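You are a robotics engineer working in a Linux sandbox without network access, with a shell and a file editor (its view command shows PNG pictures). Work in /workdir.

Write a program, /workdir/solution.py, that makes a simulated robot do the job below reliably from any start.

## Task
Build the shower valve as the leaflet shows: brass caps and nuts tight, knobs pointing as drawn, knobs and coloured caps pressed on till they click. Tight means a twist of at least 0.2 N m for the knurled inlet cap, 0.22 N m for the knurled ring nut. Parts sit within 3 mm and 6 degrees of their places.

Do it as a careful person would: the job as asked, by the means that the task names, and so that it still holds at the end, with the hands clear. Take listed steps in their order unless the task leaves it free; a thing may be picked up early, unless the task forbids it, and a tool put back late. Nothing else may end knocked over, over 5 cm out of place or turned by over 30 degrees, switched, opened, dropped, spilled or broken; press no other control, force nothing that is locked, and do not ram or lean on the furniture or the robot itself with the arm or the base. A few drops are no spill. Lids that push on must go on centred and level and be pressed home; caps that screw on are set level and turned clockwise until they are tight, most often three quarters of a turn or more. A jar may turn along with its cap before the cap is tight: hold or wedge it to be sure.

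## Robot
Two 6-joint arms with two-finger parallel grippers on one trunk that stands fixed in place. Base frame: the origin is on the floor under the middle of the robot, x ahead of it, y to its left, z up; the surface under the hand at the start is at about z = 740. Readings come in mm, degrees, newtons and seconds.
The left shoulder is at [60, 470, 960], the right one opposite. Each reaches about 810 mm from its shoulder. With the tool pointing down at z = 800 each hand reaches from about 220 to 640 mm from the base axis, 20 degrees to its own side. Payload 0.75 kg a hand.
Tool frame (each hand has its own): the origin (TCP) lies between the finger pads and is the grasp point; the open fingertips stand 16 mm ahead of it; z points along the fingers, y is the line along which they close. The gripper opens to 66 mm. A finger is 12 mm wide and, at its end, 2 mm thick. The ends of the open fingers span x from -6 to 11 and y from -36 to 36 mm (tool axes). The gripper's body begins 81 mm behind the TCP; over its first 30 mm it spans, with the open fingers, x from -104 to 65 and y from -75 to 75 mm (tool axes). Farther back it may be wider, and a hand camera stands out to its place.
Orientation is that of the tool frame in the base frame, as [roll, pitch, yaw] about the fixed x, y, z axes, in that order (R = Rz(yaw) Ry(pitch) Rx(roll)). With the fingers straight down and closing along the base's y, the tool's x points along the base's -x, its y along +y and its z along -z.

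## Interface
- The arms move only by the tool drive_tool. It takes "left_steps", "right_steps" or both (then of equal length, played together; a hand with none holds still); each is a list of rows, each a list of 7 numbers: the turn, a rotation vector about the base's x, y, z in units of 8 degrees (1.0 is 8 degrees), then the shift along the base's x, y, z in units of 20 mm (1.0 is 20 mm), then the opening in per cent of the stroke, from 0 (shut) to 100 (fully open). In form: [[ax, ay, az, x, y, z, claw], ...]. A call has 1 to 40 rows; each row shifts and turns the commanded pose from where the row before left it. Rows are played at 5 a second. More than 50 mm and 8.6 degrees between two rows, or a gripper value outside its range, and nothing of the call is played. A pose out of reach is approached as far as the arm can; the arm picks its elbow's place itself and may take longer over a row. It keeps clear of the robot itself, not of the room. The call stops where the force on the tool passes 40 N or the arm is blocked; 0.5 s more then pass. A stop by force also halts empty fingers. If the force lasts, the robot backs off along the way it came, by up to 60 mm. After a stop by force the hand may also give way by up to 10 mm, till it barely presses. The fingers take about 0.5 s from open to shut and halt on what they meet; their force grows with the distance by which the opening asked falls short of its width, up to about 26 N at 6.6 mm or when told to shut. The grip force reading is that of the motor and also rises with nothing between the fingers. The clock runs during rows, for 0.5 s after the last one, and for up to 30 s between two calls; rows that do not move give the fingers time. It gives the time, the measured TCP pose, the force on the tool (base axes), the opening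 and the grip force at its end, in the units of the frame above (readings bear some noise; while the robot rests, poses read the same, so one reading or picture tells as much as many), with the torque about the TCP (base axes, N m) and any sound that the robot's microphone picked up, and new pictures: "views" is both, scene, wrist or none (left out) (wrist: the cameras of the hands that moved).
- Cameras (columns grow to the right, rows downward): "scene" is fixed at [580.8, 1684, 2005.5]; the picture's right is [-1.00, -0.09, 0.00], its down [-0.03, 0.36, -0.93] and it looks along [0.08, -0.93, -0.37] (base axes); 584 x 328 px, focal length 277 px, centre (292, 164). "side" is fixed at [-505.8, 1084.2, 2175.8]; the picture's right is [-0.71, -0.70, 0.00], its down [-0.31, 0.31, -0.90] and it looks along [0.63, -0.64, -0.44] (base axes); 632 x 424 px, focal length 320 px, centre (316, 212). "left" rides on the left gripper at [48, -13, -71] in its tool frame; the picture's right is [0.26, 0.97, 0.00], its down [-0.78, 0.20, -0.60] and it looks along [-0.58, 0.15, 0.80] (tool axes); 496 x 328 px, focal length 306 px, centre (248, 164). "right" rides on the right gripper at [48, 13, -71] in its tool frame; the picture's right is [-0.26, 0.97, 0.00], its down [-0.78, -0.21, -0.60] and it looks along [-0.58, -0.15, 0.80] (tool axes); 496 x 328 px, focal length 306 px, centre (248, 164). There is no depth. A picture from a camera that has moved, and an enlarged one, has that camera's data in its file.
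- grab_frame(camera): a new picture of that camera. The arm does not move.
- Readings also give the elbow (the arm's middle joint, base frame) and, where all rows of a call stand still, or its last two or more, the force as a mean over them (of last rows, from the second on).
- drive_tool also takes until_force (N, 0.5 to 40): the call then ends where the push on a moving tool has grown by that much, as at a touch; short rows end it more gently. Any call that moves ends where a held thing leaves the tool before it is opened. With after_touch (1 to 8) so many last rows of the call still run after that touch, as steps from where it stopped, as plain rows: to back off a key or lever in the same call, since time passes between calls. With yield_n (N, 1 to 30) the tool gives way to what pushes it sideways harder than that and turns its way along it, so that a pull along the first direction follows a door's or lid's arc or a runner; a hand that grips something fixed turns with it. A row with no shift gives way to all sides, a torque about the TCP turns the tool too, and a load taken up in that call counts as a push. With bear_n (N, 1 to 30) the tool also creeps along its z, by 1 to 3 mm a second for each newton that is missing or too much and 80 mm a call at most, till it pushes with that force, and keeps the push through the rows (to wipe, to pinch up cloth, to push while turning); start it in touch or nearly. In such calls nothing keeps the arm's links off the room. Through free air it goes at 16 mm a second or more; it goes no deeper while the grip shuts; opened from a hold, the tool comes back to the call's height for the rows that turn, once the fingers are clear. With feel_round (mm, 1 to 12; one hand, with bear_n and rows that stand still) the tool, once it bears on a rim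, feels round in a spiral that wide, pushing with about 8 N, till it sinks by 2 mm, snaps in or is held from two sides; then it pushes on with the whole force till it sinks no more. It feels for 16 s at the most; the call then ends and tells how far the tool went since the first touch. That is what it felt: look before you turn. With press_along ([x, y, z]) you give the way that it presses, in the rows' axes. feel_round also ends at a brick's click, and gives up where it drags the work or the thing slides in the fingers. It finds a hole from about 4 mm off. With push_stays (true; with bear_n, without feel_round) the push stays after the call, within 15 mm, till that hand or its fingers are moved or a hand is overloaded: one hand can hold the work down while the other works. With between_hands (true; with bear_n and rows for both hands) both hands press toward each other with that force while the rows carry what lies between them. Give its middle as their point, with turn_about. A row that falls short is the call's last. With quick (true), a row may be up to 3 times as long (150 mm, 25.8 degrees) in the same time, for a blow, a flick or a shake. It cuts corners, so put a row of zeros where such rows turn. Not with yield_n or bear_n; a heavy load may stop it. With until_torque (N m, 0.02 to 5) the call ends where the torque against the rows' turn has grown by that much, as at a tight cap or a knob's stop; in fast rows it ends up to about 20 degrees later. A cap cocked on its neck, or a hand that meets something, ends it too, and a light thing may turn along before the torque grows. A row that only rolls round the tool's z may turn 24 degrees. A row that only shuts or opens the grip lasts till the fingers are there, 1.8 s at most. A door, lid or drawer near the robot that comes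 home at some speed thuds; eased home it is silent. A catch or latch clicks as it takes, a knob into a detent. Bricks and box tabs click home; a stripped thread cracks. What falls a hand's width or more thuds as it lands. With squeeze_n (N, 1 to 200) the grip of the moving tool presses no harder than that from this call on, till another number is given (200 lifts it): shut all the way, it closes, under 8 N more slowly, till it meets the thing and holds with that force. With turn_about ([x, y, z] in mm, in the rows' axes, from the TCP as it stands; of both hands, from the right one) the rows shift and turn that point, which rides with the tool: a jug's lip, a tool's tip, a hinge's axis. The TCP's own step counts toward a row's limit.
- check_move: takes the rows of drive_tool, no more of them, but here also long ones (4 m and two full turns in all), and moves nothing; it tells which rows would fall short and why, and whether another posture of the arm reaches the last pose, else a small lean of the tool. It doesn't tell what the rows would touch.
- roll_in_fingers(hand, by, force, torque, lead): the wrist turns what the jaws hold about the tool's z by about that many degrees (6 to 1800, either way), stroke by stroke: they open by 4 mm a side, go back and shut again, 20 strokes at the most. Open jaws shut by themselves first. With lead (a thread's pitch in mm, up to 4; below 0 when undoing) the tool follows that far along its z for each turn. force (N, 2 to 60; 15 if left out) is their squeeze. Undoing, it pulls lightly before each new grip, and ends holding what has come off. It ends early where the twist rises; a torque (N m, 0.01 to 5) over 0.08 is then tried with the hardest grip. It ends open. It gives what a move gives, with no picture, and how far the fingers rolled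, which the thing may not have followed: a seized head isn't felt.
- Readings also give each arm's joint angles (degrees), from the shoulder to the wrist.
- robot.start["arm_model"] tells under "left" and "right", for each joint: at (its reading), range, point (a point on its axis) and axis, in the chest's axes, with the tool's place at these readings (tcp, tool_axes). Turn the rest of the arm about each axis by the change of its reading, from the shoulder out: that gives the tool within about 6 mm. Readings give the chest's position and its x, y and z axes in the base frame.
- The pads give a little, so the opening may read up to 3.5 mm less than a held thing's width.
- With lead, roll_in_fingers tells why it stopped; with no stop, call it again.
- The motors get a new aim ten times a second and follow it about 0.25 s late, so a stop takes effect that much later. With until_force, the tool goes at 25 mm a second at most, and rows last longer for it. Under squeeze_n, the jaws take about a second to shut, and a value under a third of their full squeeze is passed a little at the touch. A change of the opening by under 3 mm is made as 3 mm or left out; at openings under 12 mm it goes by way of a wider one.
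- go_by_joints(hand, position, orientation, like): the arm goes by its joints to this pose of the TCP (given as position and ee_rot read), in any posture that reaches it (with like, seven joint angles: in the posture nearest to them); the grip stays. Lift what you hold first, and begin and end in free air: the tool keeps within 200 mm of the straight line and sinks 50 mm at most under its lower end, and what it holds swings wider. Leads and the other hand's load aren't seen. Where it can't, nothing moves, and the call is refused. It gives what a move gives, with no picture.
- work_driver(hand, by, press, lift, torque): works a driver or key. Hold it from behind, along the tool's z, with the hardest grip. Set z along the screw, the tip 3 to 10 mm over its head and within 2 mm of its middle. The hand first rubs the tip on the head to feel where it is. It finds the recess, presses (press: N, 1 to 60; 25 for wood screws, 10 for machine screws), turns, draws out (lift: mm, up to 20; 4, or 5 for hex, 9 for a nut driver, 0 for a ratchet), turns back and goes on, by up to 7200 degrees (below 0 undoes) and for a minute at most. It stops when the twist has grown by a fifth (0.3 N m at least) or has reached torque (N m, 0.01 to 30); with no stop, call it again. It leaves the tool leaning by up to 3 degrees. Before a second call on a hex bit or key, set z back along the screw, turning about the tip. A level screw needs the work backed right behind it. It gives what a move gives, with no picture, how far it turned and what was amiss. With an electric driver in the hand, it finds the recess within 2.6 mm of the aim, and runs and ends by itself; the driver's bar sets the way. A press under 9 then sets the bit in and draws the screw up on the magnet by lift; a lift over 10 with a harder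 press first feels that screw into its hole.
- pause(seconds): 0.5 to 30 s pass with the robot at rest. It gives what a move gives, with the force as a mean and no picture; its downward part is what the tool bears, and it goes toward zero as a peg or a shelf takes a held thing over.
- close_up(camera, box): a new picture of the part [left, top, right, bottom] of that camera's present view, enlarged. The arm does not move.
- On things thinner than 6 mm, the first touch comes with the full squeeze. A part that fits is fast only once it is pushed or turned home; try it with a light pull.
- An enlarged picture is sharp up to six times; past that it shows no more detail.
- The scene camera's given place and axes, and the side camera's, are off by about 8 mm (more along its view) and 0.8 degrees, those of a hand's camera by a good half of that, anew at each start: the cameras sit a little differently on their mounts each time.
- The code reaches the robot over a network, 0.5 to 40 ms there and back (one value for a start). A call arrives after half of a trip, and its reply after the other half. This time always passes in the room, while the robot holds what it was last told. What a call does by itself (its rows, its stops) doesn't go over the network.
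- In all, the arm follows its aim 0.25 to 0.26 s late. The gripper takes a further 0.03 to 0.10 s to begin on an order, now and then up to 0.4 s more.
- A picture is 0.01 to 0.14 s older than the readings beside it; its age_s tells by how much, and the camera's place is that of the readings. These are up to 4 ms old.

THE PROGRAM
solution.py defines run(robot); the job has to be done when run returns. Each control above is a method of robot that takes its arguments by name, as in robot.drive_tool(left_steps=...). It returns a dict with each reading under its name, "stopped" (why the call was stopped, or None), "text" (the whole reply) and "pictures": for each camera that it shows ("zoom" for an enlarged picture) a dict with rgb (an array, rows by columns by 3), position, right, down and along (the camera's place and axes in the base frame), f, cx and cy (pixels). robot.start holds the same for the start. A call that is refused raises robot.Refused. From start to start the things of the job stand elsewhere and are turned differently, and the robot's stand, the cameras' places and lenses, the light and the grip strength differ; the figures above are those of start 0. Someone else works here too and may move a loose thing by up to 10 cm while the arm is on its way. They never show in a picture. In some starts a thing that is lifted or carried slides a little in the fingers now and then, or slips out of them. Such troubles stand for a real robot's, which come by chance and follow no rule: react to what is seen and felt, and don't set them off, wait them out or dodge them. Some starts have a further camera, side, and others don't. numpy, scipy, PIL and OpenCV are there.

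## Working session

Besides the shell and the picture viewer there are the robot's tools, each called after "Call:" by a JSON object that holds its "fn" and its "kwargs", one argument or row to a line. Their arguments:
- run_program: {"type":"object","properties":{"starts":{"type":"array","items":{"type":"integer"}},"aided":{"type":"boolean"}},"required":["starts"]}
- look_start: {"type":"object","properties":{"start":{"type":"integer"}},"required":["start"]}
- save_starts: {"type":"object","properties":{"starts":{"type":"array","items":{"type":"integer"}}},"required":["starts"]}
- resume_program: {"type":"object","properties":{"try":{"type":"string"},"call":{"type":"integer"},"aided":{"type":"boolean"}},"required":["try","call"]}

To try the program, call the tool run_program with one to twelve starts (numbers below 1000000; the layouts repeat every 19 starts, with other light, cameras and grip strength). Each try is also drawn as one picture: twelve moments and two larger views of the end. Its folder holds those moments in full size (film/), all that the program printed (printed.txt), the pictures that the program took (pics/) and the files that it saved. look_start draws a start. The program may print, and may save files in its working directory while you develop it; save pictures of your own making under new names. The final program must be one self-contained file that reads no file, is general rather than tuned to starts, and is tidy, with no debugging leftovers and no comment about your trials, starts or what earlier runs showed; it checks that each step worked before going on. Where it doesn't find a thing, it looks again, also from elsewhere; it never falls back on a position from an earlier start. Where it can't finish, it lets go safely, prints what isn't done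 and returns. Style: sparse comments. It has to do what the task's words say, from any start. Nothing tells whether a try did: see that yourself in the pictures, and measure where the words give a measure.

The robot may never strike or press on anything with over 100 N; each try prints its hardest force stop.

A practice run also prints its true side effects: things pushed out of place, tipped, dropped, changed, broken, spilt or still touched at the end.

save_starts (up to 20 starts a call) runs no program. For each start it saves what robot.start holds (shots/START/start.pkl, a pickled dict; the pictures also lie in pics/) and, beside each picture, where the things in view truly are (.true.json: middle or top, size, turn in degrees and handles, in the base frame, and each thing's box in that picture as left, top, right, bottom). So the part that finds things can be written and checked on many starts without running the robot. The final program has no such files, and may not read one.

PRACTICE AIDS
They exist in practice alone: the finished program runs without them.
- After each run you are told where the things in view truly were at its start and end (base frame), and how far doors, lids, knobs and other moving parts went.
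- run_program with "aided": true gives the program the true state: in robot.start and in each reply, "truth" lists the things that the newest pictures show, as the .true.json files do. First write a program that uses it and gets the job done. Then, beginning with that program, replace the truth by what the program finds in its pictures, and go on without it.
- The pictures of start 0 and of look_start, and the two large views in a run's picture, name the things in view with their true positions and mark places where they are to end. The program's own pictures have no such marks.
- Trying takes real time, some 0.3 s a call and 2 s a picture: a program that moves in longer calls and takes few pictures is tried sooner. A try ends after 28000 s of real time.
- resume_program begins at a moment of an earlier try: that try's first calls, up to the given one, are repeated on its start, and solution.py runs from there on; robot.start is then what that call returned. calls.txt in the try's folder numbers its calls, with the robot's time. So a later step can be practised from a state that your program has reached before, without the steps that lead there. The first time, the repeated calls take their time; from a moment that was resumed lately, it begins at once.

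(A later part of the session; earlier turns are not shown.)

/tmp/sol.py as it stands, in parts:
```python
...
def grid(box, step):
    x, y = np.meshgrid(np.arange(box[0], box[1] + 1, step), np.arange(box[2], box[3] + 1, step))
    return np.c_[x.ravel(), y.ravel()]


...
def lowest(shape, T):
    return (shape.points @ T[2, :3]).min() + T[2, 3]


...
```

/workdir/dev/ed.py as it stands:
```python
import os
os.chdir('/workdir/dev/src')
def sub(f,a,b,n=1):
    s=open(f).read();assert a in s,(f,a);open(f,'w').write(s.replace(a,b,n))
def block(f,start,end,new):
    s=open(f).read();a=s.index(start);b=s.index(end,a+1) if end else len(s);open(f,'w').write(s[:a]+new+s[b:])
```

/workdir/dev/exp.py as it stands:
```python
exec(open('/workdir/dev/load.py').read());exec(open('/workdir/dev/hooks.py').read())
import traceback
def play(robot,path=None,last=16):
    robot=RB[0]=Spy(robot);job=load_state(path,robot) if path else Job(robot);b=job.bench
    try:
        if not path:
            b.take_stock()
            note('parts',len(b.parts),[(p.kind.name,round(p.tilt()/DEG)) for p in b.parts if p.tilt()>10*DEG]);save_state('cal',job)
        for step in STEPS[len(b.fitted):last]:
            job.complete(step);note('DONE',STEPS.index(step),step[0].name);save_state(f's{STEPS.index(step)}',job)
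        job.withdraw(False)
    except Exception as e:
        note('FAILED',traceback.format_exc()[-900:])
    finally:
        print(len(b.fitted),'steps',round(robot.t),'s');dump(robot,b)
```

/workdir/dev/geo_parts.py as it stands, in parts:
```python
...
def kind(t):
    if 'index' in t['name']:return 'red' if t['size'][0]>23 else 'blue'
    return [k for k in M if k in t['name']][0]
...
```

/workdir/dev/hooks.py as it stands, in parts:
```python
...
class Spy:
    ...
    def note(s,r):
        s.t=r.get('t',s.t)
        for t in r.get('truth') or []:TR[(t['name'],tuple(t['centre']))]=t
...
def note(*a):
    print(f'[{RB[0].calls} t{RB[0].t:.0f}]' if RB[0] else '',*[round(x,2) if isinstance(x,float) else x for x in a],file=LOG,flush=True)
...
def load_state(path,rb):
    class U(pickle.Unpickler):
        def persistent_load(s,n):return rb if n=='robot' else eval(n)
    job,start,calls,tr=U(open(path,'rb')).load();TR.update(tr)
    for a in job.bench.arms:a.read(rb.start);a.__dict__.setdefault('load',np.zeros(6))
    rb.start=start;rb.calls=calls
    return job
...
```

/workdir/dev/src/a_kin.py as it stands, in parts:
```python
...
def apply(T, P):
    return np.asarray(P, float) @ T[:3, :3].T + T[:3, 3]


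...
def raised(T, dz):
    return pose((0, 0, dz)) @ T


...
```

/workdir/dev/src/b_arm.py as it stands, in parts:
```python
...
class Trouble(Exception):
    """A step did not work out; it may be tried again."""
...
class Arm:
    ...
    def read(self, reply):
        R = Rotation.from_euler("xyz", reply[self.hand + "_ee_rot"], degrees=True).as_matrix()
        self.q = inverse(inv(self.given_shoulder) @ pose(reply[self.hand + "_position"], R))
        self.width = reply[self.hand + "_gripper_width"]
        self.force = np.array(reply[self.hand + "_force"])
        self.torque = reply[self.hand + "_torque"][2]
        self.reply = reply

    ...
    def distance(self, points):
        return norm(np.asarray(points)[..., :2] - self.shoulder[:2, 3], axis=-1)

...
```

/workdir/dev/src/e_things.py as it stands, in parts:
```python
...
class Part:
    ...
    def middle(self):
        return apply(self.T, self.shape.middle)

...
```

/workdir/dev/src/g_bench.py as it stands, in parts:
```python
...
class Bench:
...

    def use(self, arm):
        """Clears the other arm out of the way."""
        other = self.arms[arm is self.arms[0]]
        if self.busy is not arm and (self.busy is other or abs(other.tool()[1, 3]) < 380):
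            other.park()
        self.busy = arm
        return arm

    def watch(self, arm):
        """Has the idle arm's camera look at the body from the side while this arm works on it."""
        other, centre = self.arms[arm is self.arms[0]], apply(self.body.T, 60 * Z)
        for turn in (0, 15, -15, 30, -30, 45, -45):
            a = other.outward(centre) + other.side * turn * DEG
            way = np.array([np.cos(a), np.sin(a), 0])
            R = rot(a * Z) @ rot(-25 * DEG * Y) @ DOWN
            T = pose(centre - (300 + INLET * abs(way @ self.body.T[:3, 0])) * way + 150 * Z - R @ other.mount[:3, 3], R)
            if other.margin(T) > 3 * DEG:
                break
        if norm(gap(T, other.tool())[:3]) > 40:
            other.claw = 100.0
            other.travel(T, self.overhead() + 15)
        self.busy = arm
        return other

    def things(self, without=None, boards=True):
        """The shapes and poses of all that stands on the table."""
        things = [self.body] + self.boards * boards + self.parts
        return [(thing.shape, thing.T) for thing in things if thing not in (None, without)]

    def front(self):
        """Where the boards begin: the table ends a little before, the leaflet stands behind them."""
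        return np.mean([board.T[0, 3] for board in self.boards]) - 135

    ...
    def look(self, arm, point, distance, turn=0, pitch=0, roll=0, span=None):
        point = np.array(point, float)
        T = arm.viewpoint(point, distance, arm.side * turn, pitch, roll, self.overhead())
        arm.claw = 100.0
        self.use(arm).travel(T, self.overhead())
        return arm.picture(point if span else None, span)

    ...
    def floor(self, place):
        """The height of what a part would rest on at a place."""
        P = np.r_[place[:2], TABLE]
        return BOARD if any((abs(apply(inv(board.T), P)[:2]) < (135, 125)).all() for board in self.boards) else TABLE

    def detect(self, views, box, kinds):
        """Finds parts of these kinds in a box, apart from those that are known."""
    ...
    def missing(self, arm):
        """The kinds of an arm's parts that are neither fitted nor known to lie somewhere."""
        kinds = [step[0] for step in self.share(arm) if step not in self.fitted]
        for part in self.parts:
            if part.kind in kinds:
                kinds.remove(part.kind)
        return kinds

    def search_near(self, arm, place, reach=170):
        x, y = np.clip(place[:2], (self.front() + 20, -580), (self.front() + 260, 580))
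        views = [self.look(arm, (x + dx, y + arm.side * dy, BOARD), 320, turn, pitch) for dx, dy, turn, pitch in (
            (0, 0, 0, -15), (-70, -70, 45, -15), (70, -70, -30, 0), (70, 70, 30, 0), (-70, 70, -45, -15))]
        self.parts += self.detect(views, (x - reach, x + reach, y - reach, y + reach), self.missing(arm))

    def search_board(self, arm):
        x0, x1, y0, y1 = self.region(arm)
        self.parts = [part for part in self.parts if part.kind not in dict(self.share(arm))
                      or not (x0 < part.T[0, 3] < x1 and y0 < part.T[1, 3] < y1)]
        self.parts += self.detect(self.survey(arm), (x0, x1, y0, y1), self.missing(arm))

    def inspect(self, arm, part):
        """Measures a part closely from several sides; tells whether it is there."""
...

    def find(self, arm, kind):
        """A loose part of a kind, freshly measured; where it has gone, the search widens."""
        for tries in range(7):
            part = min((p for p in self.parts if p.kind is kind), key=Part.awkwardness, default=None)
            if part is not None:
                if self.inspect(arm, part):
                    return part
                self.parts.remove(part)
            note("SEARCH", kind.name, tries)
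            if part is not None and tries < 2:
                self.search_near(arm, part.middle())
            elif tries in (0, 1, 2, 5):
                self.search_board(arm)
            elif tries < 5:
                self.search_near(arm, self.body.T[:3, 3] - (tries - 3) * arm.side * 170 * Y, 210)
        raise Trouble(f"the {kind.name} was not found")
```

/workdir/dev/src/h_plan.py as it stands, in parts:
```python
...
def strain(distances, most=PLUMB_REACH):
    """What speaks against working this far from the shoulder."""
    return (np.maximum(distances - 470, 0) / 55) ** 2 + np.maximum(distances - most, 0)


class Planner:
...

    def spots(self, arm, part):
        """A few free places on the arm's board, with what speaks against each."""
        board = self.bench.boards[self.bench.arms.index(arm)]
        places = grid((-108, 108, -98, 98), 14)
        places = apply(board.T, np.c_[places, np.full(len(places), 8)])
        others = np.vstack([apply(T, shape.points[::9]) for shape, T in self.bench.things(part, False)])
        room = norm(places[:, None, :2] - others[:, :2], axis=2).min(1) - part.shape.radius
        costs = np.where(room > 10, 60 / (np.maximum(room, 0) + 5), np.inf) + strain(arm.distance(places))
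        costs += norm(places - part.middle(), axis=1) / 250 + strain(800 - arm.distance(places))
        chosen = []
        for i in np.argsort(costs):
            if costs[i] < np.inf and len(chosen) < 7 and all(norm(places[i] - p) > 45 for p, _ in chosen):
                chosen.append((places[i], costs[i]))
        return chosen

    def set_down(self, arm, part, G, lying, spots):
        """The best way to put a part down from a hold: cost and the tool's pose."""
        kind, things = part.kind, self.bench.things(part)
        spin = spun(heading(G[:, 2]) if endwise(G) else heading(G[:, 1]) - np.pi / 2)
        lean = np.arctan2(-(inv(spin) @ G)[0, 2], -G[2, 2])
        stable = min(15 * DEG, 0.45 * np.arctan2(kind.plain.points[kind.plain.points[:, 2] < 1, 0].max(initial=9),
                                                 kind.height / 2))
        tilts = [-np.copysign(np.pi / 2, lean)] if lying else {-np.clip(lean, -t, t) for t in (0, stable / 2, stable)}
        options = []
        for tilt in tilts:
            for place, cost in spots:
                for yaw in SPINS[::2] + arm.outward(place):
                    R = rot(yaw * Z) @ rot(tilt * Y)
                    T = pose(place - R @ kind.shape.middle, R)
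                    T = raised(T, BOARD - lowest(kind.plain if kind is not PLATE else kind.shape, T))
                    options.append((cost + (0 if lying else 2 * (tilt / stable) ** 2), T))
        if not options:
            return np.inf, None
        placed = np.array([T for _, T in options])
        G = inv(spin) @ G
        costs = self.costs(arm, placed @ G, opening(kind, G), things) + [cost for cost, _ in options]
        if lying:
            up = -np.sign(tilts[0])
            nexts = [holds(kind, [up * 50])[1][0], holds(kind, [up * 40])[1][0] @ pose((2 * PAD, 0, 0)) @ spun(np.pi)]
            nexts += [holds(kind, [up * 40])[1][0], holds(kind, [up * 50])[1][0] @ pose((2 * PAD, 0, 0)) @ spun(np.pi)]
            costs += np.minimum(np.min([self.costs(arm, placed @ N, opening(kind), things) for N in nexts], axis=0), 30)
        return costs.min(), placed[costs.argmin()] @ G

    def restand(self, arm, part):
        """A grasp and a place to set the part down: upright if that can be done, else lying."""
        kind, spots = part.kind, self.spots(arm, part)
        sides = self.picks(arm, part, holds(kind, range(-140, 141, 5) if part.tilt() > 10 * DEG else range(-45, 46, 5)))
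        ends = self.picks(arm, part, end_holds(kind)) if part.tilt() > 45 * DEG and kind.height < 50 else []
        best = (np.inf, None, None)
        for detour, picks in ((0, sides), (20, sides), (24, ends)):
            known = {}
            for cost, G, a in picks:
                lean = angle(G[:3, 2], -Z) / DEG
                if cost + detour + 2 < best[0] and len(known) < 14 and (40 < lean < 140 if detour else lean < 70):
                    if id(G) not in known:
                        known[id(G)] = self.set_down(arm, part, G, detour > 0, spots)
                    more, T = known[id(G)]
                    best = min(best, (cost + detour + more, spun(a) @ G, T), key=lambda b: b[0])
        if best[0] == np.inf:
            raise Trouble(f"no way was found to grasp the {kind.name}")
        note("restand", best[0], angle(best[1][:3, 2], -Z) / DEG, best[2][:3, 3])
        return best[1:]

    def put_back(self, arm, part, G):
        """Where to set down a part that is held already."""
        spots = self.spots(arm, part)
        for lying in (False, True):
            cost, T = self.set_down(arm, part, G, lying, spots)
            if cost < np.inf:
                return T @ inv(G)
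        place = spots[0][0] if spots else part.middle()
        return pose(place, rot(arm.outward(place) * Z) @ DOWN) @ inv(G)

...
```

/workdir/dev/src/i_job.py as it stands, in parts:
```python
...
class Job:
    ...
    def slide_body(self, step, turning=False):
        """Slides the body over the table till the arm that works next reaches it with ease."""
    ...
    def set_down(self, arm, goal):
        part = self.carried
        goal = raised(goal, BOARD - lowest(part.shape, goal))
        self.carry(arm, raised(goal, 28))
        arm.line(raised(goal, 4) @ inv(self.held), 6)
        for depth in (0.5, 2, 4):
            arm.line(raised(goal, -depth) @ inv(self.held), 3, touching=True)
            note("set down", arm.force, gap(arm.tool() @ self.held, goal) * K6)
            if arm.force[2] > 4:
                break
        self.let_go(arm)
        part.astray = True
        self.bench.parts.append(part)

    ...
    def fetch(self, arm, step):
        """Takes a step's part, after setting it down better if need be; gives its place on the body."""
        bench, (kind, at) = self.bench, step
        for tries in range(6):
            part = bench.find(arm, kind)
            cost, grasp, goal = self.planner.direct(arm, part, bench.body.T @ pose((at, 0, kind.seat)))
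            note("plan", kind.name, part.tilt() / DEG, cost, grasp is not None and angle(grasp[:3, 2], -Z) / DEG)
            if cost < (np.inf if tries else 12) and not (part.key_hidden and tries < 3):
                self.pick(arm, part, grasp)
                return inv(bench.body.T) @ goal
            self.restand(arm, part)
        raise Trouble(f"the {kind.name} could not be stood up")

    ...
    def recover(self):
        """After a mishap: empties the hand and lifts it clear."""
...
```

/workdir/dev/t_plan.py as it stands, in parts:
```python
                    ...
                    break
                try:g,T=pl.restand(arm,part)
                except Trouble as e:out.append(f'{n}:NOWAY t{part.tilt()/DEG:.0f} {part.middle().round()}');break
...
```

```bash
cd /workdir/dev; ./lg 036_start119 "body|follow" 190 | awk '$1>=1015 && $1<=1075' | head -24; cat /tmp/a.py
```

```text
1017 MEASURE sleeve [36.72 0.84 34.87] 0.56 -70.69 0.36 [0. 0.98 0. 0.88] [(323, -38, 797, -57, 0, 775.0)]
1017 DONE 10 sleeve
1017 effort 0.24 None
1021 inspect cover plate [501.37 -330.88 761.13] 0.02 0.62 [(508, -330, 760, -85, 0, 756.0)]
1021 plan cover plate 0.02 0.76 0.0
1023 pre cover plate [0.5 -0.27 0.14 -0.22 -0.08 0.18] 0.54
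1028 grip 58.8 [0.27 -0.53 -1.39 0.15 0.34 -0.11] [0.9 0.2 2.9]
1030 STOP drive_tool stopped in row 6 (right hand): the held thing left the tool; the commanded pose is now the measured one
1030 TROUBLE Trouble('a part slipped out of the fingers') 
1039 MEASURE cover plate [-0.03 0.25 50.01] 0.48 -0.12 0.13 [-0.37 0.15 -0.71 -0.07] []
1039 effort 0.23 None
1043 inspect cover plate [501.26 -331.63 761.23] 0.01 0.61 [(507, -331, 760, -85, 0, 756.0)]
1043 plan cover plate 0.01 0.74 0.0
1045 pre cover plate [0.53 -0.2 -0.04 -0.26 -0.06 0.12] 0.52
1050 grip 58.8 [0.95 -0.93 -0.27 0.07 -0.01 0.06] [1.3 0.2 3.8]
1053 held [0.05 0.07 -0.29 -0.23 0.34 0.28] 0.63 58.8
1056 held [-1.01 -0.18 0.69 0.35 0.16 0.09] 0.39 58.8
1064 insert 48.23 [-0.6 0. 84.6]F0/2 [-1.1 0.8 80.3]F1/4 [0.7 -0.1 76.2]F1/1 p2 [-0.7 0.2 65.6]F2/2 p2 [-0.5 -0.1 53.1]F0/1 p2 [-0.5 -0.6 48.2]F3/0 
1069 MEASURE cover plate [-0.22 0.61 47.61] 0.32 -0.63 0.43 [0.47 0.39 0.37 0.43] [(317, -76, 792, 81, 0, 788.0)]
1069 DONE 11 cover plate
1069 effort 0.23 None
1073 inspect temperature knob [326.79 -266.97 764.88] 0.01 0.71 [(331, -265, 764, -85, 0, 748.0)]
1073 plan temperature knob 0.01 0.9 0.0
1075 pre temperature knob [-0.17 0.33 0.47 0.56 0.52 0.67] 0.71
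import pickle,sys
L=pickle.load(open(f'/workdir/runs/{sys.argv[1]}/log.pkl','rb'))
a,b=int(sys.argv[2]),int(sys.argv[3])
for c,m in L['moves']:
    if a<=c<=b: print(c,*[v for k,v in m.items() if any(w in k for w in('position','ee_rot','t_force'))])
```

```bash
cd /workdir/dev; export OPENBLAS_NUM_THREADS=1; cp -r src /tmp/src_036; cat > /tmp/e1.py <<'EOF'
exec(open('/workdir/dev/ed.py').read())
sub('g_bench.py','''    def use(self, arm):
        """Clears the other arm out of the way."""
        other = self.arms[arm is self.arms[0]]
''','''    def other(self, arm):
        return self.arms[arm is self.arms[0]]

    def reaching(self, arm, place):
        """This arm, unless a place is far from it and nearer to the other."""
        return self.other(arm) if arm.distance(place) > max(640, self.other(arm).distance(place)) else arm

    def use(self, arm):
        """Clears the other arm out of the way."""
        other = self.other(arm)
''')
sub('g_bench.py','other, centre = self.arms[arm is self.arms[0]], apply','other, centre = self.other(arm), apply')
block('g_bench.py','    def search_near(','    def search_board(','''    def search_near(self, arm, place, reach=170):
        x, y = np.clip(place[:2], (self.front() + 20, -580), (self.front() + 260, 580))
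        kinds, arm = self.missing(arm), self.reaching(arm, (x, y))
        views = [self.look(arm, (x + dx, y + arm.side * dy, BOARD), 320, turn, pitch) for dx, dy, turn, pitch in (
            (0, 0, 0, -15), (-70, -70, 45, -15), (70, -70, -30, 0), (70, 70, 30, 0), (-70, 70, -45, -15))]
        self.parts += self.detect(views, (x - reach, x + reach, y - reach, y + reach), kinds)

''')
block('g_bench.py','    def find(self, arm, kind):',None,'''    def find(self, arm, kind):
        """A loose part of a kind, freshly measured; where it has gone, the search widens."""
        for tries in range(8):
            part = min((p for p in self.parts if p.kind is kind), key=Part.awkwardness, default=None)
            if part is not None:
                if self.inspect(self.reaching(arm, part.middle()), part):
                    return part
                self.parts.remove(part)
            note("SEARCH", kind.name, tries)
            if part is not None and tries < 2:
                self.search_near(arm, part.middle())
            elif tries in (0, 1, 2, 6):
                self.search_board(arm)
            elif tries < 6:
                self.search_near(arm, self.body.T[:3, 3] - (tries - 3) * arm.side * 170 * Y, 210)
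        raise Trouble(f"the {kind.name} was not found")
''')
block('h_plan.py','    def spots(','    def set_down(','''    def spots(self, arm, part, user):
        """A few free places, with what speaks against each: on the arm's board, or between the boards for the other."""
        bench = self.bench
        if user is arm:
            places = grid((-108, 108, -98, 98), 14)
            places = apply(bench.boards[bench.arms.index(arm)].T, np.c_[places, np.full(len(places), 8)])
        else:
            places = grid((bench.front(), bench.front() + 280, -210, 210), 14)
            places = np.c_[places, [bench.floor(place) for place in places]]
        others = np.vstack([apply(T, shape.points[::9]) for shape, T in bench.things(part, False)]
                           + [apply(board.T, board.shape.edges[:, :3]) for board in bench.boards if user is not arm])
        room = norm(places[:, None, :2] - others[:, :2], axis=2).min(1) - part.shape.radius
        costs = np.where(room > 10, 60 / (np.maximum(room, 0) + 5), np.inf)
        costs += strain(np.maximum(arm.distance(places), user.distance(places))) + strain(800 - arm.distance(places))
        costs += norm(places - part.middle(), axis=1) / 250
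        chosen = []
        for i in np.argsort(costs):
            if costs[i] < np.inf and len(chosen) < 7 and all(norm(places[i] - p) > 45 for p, _ in chosen):
                chosen.append((places[i], min(costs[i], 10 + costs[i] / 10)))
        return chosen

''')
sub('h_plan.py','T = raised(T, BOARD - lowest(kind.plain if kind is not PLATE else kind.shape, T))','T = raised(T, place[2] - lowest(kind.plain if kind is not PLATE else kind.shape, T))')
sub('h_plan.py','''    def restand(self, arm, part):
''','''    def restand(self, arm, part, user):
''')
sub('h_plan.py','kind, spots = part.kind, self.spots(arm, part)','kind, spots = part.kind, self.spots(arm, part, user)')
sub('h_plan.py','spots = self.spots(arm, part)\n','spots = self.spots(arm, part, arm)\n')
sub('i_job.py','''        goal = raised(goal, BOARD - lowest(part.shape, goal))
''','''        goal = raised(goal, self.bench.floor(apply(goal, part.shape.middle)) - lowest(part.shape, goal))
''')
sub('i_job.py','''    def restand(self, arm, part):
        """Sets a part down where and how it can be grasped better."""
        grasp, T = self.planner.restand(arm, part)
''','''    def restand(self, user, part):
        """Sets a part down where and how an arm can grasp it better."""
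        arm = self.bench.reaching(user, part.middle())
        grasp, T = self.planner.restand(arm, part, user)
''')
sub('i_job.py','''            if cost < (np.inf if tries else 12) and not (part.key_hidden and tries < 3):
''','''            if cost < (np.inf if tries else 12) and not (part.key_hidden and tries < 3):
''')
sub('../t_plan.py','pl.restand(arm,part)','pl.restand(arm,part,arm)')
EOF
python /tmp/e1.py; cat > ../solution.py <<'EOF'
exec(open('/workdir/dev/exp.py').read())
def run(robot):
    robot=RB[0]=Spy(robot)
    job=load_state(f'/workdir/runs/033_start107/state_cal.pkl',robot)
    b=job.bench;job.slide_body(STEPS[0])
    for h,step in ((0,(RED_CAP,-38)),(1,(INLET_CAP,-102)),(0,(SLEEVE,38))):
        try:
            job.fetch(b.arms[h],step);note('FETCHED',step[0].name);job.recover()
        except Exception as e:note('FAILED',traceback.format_exc()[-600:]);job.recover()
EOF
```

```text
(no output)
```

Call:
{"fn": "resume_program", "kwargs": {
  "try": "033_start107",
  "call": 66
}}

```text
start 107: the program ran to its end; ended at 381 s after 162 calls; force stops 0; side effects: none; picture: runs/037_start107/film.png
truly, at the start (base frame, mm): shower valve body middle [371.0, -149.0, 770.0], turned -179.0 degrees; check valve insert middle [473.0, 146.0, 760.0], turned 99.0 degrees; chrome sleeve middle [267.0, -311.0, 770.0], turned -82.0 degrees; check valve insert middle [375.0, 213.0, 760.0], turned 78.0 degrees; chrome sleeve middle [267.0, -504.0, 770.0], turned -49.0 degrees; thermostat cartridge middle [500.0, 310.0, 780.0], turned 53.0 degrees; flow cartridge middle [247.0, 135.0, 780.0], turned -70.0 degrees; stop ring middle [470.0, 226.0, 753.0], turned -80.0 degrees; cover plate middle [463.0, -398.0, 760.0], turned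 -85.0 degrees; knurled inlet cap middle [324.0, 349.0, 760.0], turned 52.0 degrees; knurled inlet cap middle [510.0, 256.0, 760.0], turned 180.0 degrees; knurled ring nut middle [392.0, 317.0, 756.0], turned 78.0 degrees; knurled ring nut middle [322.0, 132.0, 756.0], turned 99.0 degrees; temperature knob middle [293.0, -387.0, 764.0], turned -6.0 degrees; lever knob middle [398.0, -484.0, 764.0], turned 13.0 degrees; valve parts board middle [380.0, 225.0, 744.0], turned -90.0 degrees
truly, at the end (base frame, mm): shower valve body middle [330.0, 27.0, 770.0], turned -169.0 degrees; chrome sleeve middle [267.0, -311.0, 770.0], turned -82.0 degrees; chrome sleeve middle [411.0, 155.0, 770.0], turned 8.0 degrees; thermostat cartridge middle [500.0, 310.0, 780.0], turned 53.0 degrees; stop ring middle [470.0, 226.0, 753.0], turned -80.0 degrees; cover plate middle [463.0, -398.0, 760.0], turned -85.0 degrees; knurled inlet cap middle [339.0, -308.0, 760.0], turned -61.0 degrees; knurled inlet cap middle [510.0, 256.0, 760.0], turned 180.0 degrees; knurled ring nut middle [392.0, 317.0, 756.0], turned 78.0 degrees; knurled ring nut middle [322.0, 132.0, 756.0], turned 99.0 degrees; temperature knob middle [293.0, -387.0, 764.0], turned -6.0 degrees; lever knob middle [398.0, -484.0, 764.0], turned 13.0 degrees; index cap middle [382.0, -344.0, 755.0], turned -76.0 degrees; valve parts board middle [380.0, 225.0, 744.0], turned -90.0 degrees; valve trim board middle [373.0, -405.0, 748.0], turned -85.0 degrees; blue plug middle [572.0, 341.0, 754.0], turned -90.0 degrees
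```

```bash
cd /workdir/dev; ./lg 037 "body|HEARD|block|held|pre|slid|follow" 200; cat ../runs/037_start107/printed.txt | head
```

```text
66 effort 167.27 ('right', ([-3., 0., 32.]), (0.00), ([-48., 132., 0., 0., 0., 30.]))
76 effort 13.19 ('right', ([-3., 0., 32.]), (0.00), ([-12., 12., 0., -0., 0., -6.]))
86 effort 11.79 ('right', ([-3., 0., 32.]), (0.00), ([0., 36., 0., 0., 0., -18.]))
96 effort 8.08 None
100 inspect red cap [368.03 -296.39 753.81] 0.01 0.92 []
100 plan red cap 0.01 inf False
100 restand 6.71 5.0 [244.48 -67.73 760.7]
107 grip 23.6 [-0.75 -0.62 -1.07 0.14 -0.9 -0.1] [0. -1.7 0.3]
112 set down [0. -2. 1.1] [1.16 3.46 0.56 0.68 -0.17 0.11]
113 set down [-0.9 -0.8 1.1] [0.24 1.85 -0.72 0.27 0.01 0.14]
114 set down [-1.7 -2.9 15.] [0.62 2.5 -0.93 0.48 -0.08 0.12]
122 inspect red cap [241.94 -65.99 745.86] 0.01 0.84 []
122 plan red cap 0.01 0.66 0.0
131 grip 23.6 [-0.27 -0.93 -0.57 0.19 0.04 -0.02] [-1.8 4. 1.]
132 FETCHED red cap
138 set down [0.6 0.4 9.] [0.28 -0.88 0.19 -0.37 -0.1 0.08]
145 inspect inlet cap [323.76 349.22 760.87] 0.0 0.86 []
145 plan inlet cap 0.0 inf False
145 restand 8.24 5.0 [245. -68.74 762.7]
155 grip 27.0 [-0.25 0.28 -0.97 0.21 0.03 -0.21] [-1.5 0.7 2.8]
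160 set down [0.7 1.6 5.] [1.26 1.45 -0.09 0.2 -0.03 0.08]
168 inspect inlet cap [242.46 -68.01 752.33] 0.01 0.77 []
168 plan inlet cap 0.01 3.54 20.0
175 grip 26.4 [-0.88 -0.91 -0.61 0.23 -0.28 -0.02] [-1.9 -2.9 4.4]
176 FETCHED inlet cap
182 set down [-5.3 -0.1 12.1] [-1.11 -0.78 0.21 -0.22 0.15 -0.74]
189 inspect sleeve [266.31 -502.55 770.85] 0.01 0.76 []
189 plan sleeve 0.01 inf False
189 restand 11.21 5.0 [258.54 -67.82 773.7]
196 grip 44.0 [-0.47 0.76 -0.07 -0.11 0.01 -0.2] [3. -1.1 9.1]
201 set down [0.2 0.6 0.2] [-0.12 -1.33 0.47 -0.25 0.07 0.09]
202 set down [-0.5 -3.2 6.6] [0.39 -0.44 -0.35 -0.05 -0.04 0.07]
210 inspect sleeve [255.05 -69.51 762.52] 0.01 0.66 []
210 plan sleeve 0.01 0.2 5.0
218 grip 45.2 [0.04 -1.04 1.41 -0.14 -0.14 -0.12] [-0.1 -0.1 5.4]
219 FETCHED sleeve
225 set down [-4.1 3.8 4.8] [-1.13 0.68 1.68 0.29 0.17 0.17]
```

```bash
cd /workdir/dev; export OPENBLAS_NUM_THREADS=1; cat build.py; python build.py; wc -l ../solution.py src/*.py
```

```text
# strips the dev-only statements and writes one file
import ast,glob,sys,re,builtins
src=''.join(open(f).read() for f in sorted(glob.glob('/workdir/dev/src/*.py')));lines=src.split('\n');drop=set()
def dev(n):
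    t=ast.unparse(n)
    if isinstance(n,ast.FunctionDef):return n.name=='note'
    if isinstance(n,ast.For):return all(dev(b) for b in n.body)
    if isinstance(n,(ast.Expr,ast.Assign)):return bool(re.match(r'(note\(|show\(|self\.note\(|log\.|log = |text = |self\.guesses|\(?part\.score)',t))
for n in ast.walk(ast.parse(src)):
    if isinstance(n,ast.stmt) and dev(n):drop|=set(range(n.lineno-1,n.end_lineno))
out='\n'.join(l for i,l in enumerate(lines) if i not in drop)
out=re.sub(r'\n{3,}(?=    |# ---)','\n\n',out);out=re.sub(r'\n{4,}','\n\n\n',out);out=re.sub(r'(\n    [^\n]*\n)\n(# ---)',r'\1\n\n\2',out).rstrip()+'\n'
tree=ast.parse(out);open(sys.argv[1] if len(sys.argv)>1 else '/workdir/solution.py','w').write(out)
loads={n.id for n in ast.walk(tree) if isinstance(n,ast.Name) and isinstance(n.ctx,ast.Load)}|{n.attr for n in ast.walk(tree) if isinstance(n,ast.Attribute) and isinstance(n.ctx,ast.Load)}
stores={n.id for n in ast.walk(tree) if isinstance(n,ast.Name) and isinstance(n.ctx,ast.Store)}|{n.name for n in ast.walk(tree) if isinstance(n,(ast.FunctionDef,ast.ClassDef,ast.ExceptHandler))}|{n.arg for n in ast.walk(tree) if isinstance(n,ast.arg)}|{a.asname or a.name for n in ast.walk(tree) if isinstance(n,(ast.Import,ast.ImportFrom)) for a in n.names}
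attrs={n.attr for n in ast.walk(tree) if isinstance(n,ast.Attribute) and isinstance(n.ctx,ast.Store)}
print(len(out.split('\n')),'lines; unused',sorted(map(str,(stores|attrs)-loads-{'_','run','__init__'})),'undefined',{n.id for n in ast.walk(tree) if isinstance(n,ast.Name)}-stores-set(dir(builtins)),'long',sum(len(l)>120 for l in out.split('\n')))
for f in ast.walk(tree):
    if isinstance(f,ast.FunctionDef):
        N=[n for n in ast.walk(f) if isinstance(n,ast.Name)];u=({n.id for n in N if isinstance(n.ctx,ast.Store)}|{a.arg for a in f.args.args})-{n.id for n in N if isinstance(n.ctx,ast.Load)}-{'_','self'}
        if u:print(f.name,u)
2168 lines; unused [] undefined set() long 3
measure {'area'}
  2167 ../solution.py
   121 src/a_kin.py
   254 src/b_arm.py
   143 src/c_view.py
   282 src/d_shape.py
   169 src/e_things.py
   187 src/ee_search.py
   115 src/f_calib.py
   241 src/g_bench.py
   246 src/h_plan.py
   436 src/i_job.py
    13 src/z_run.py
  4374 total
```

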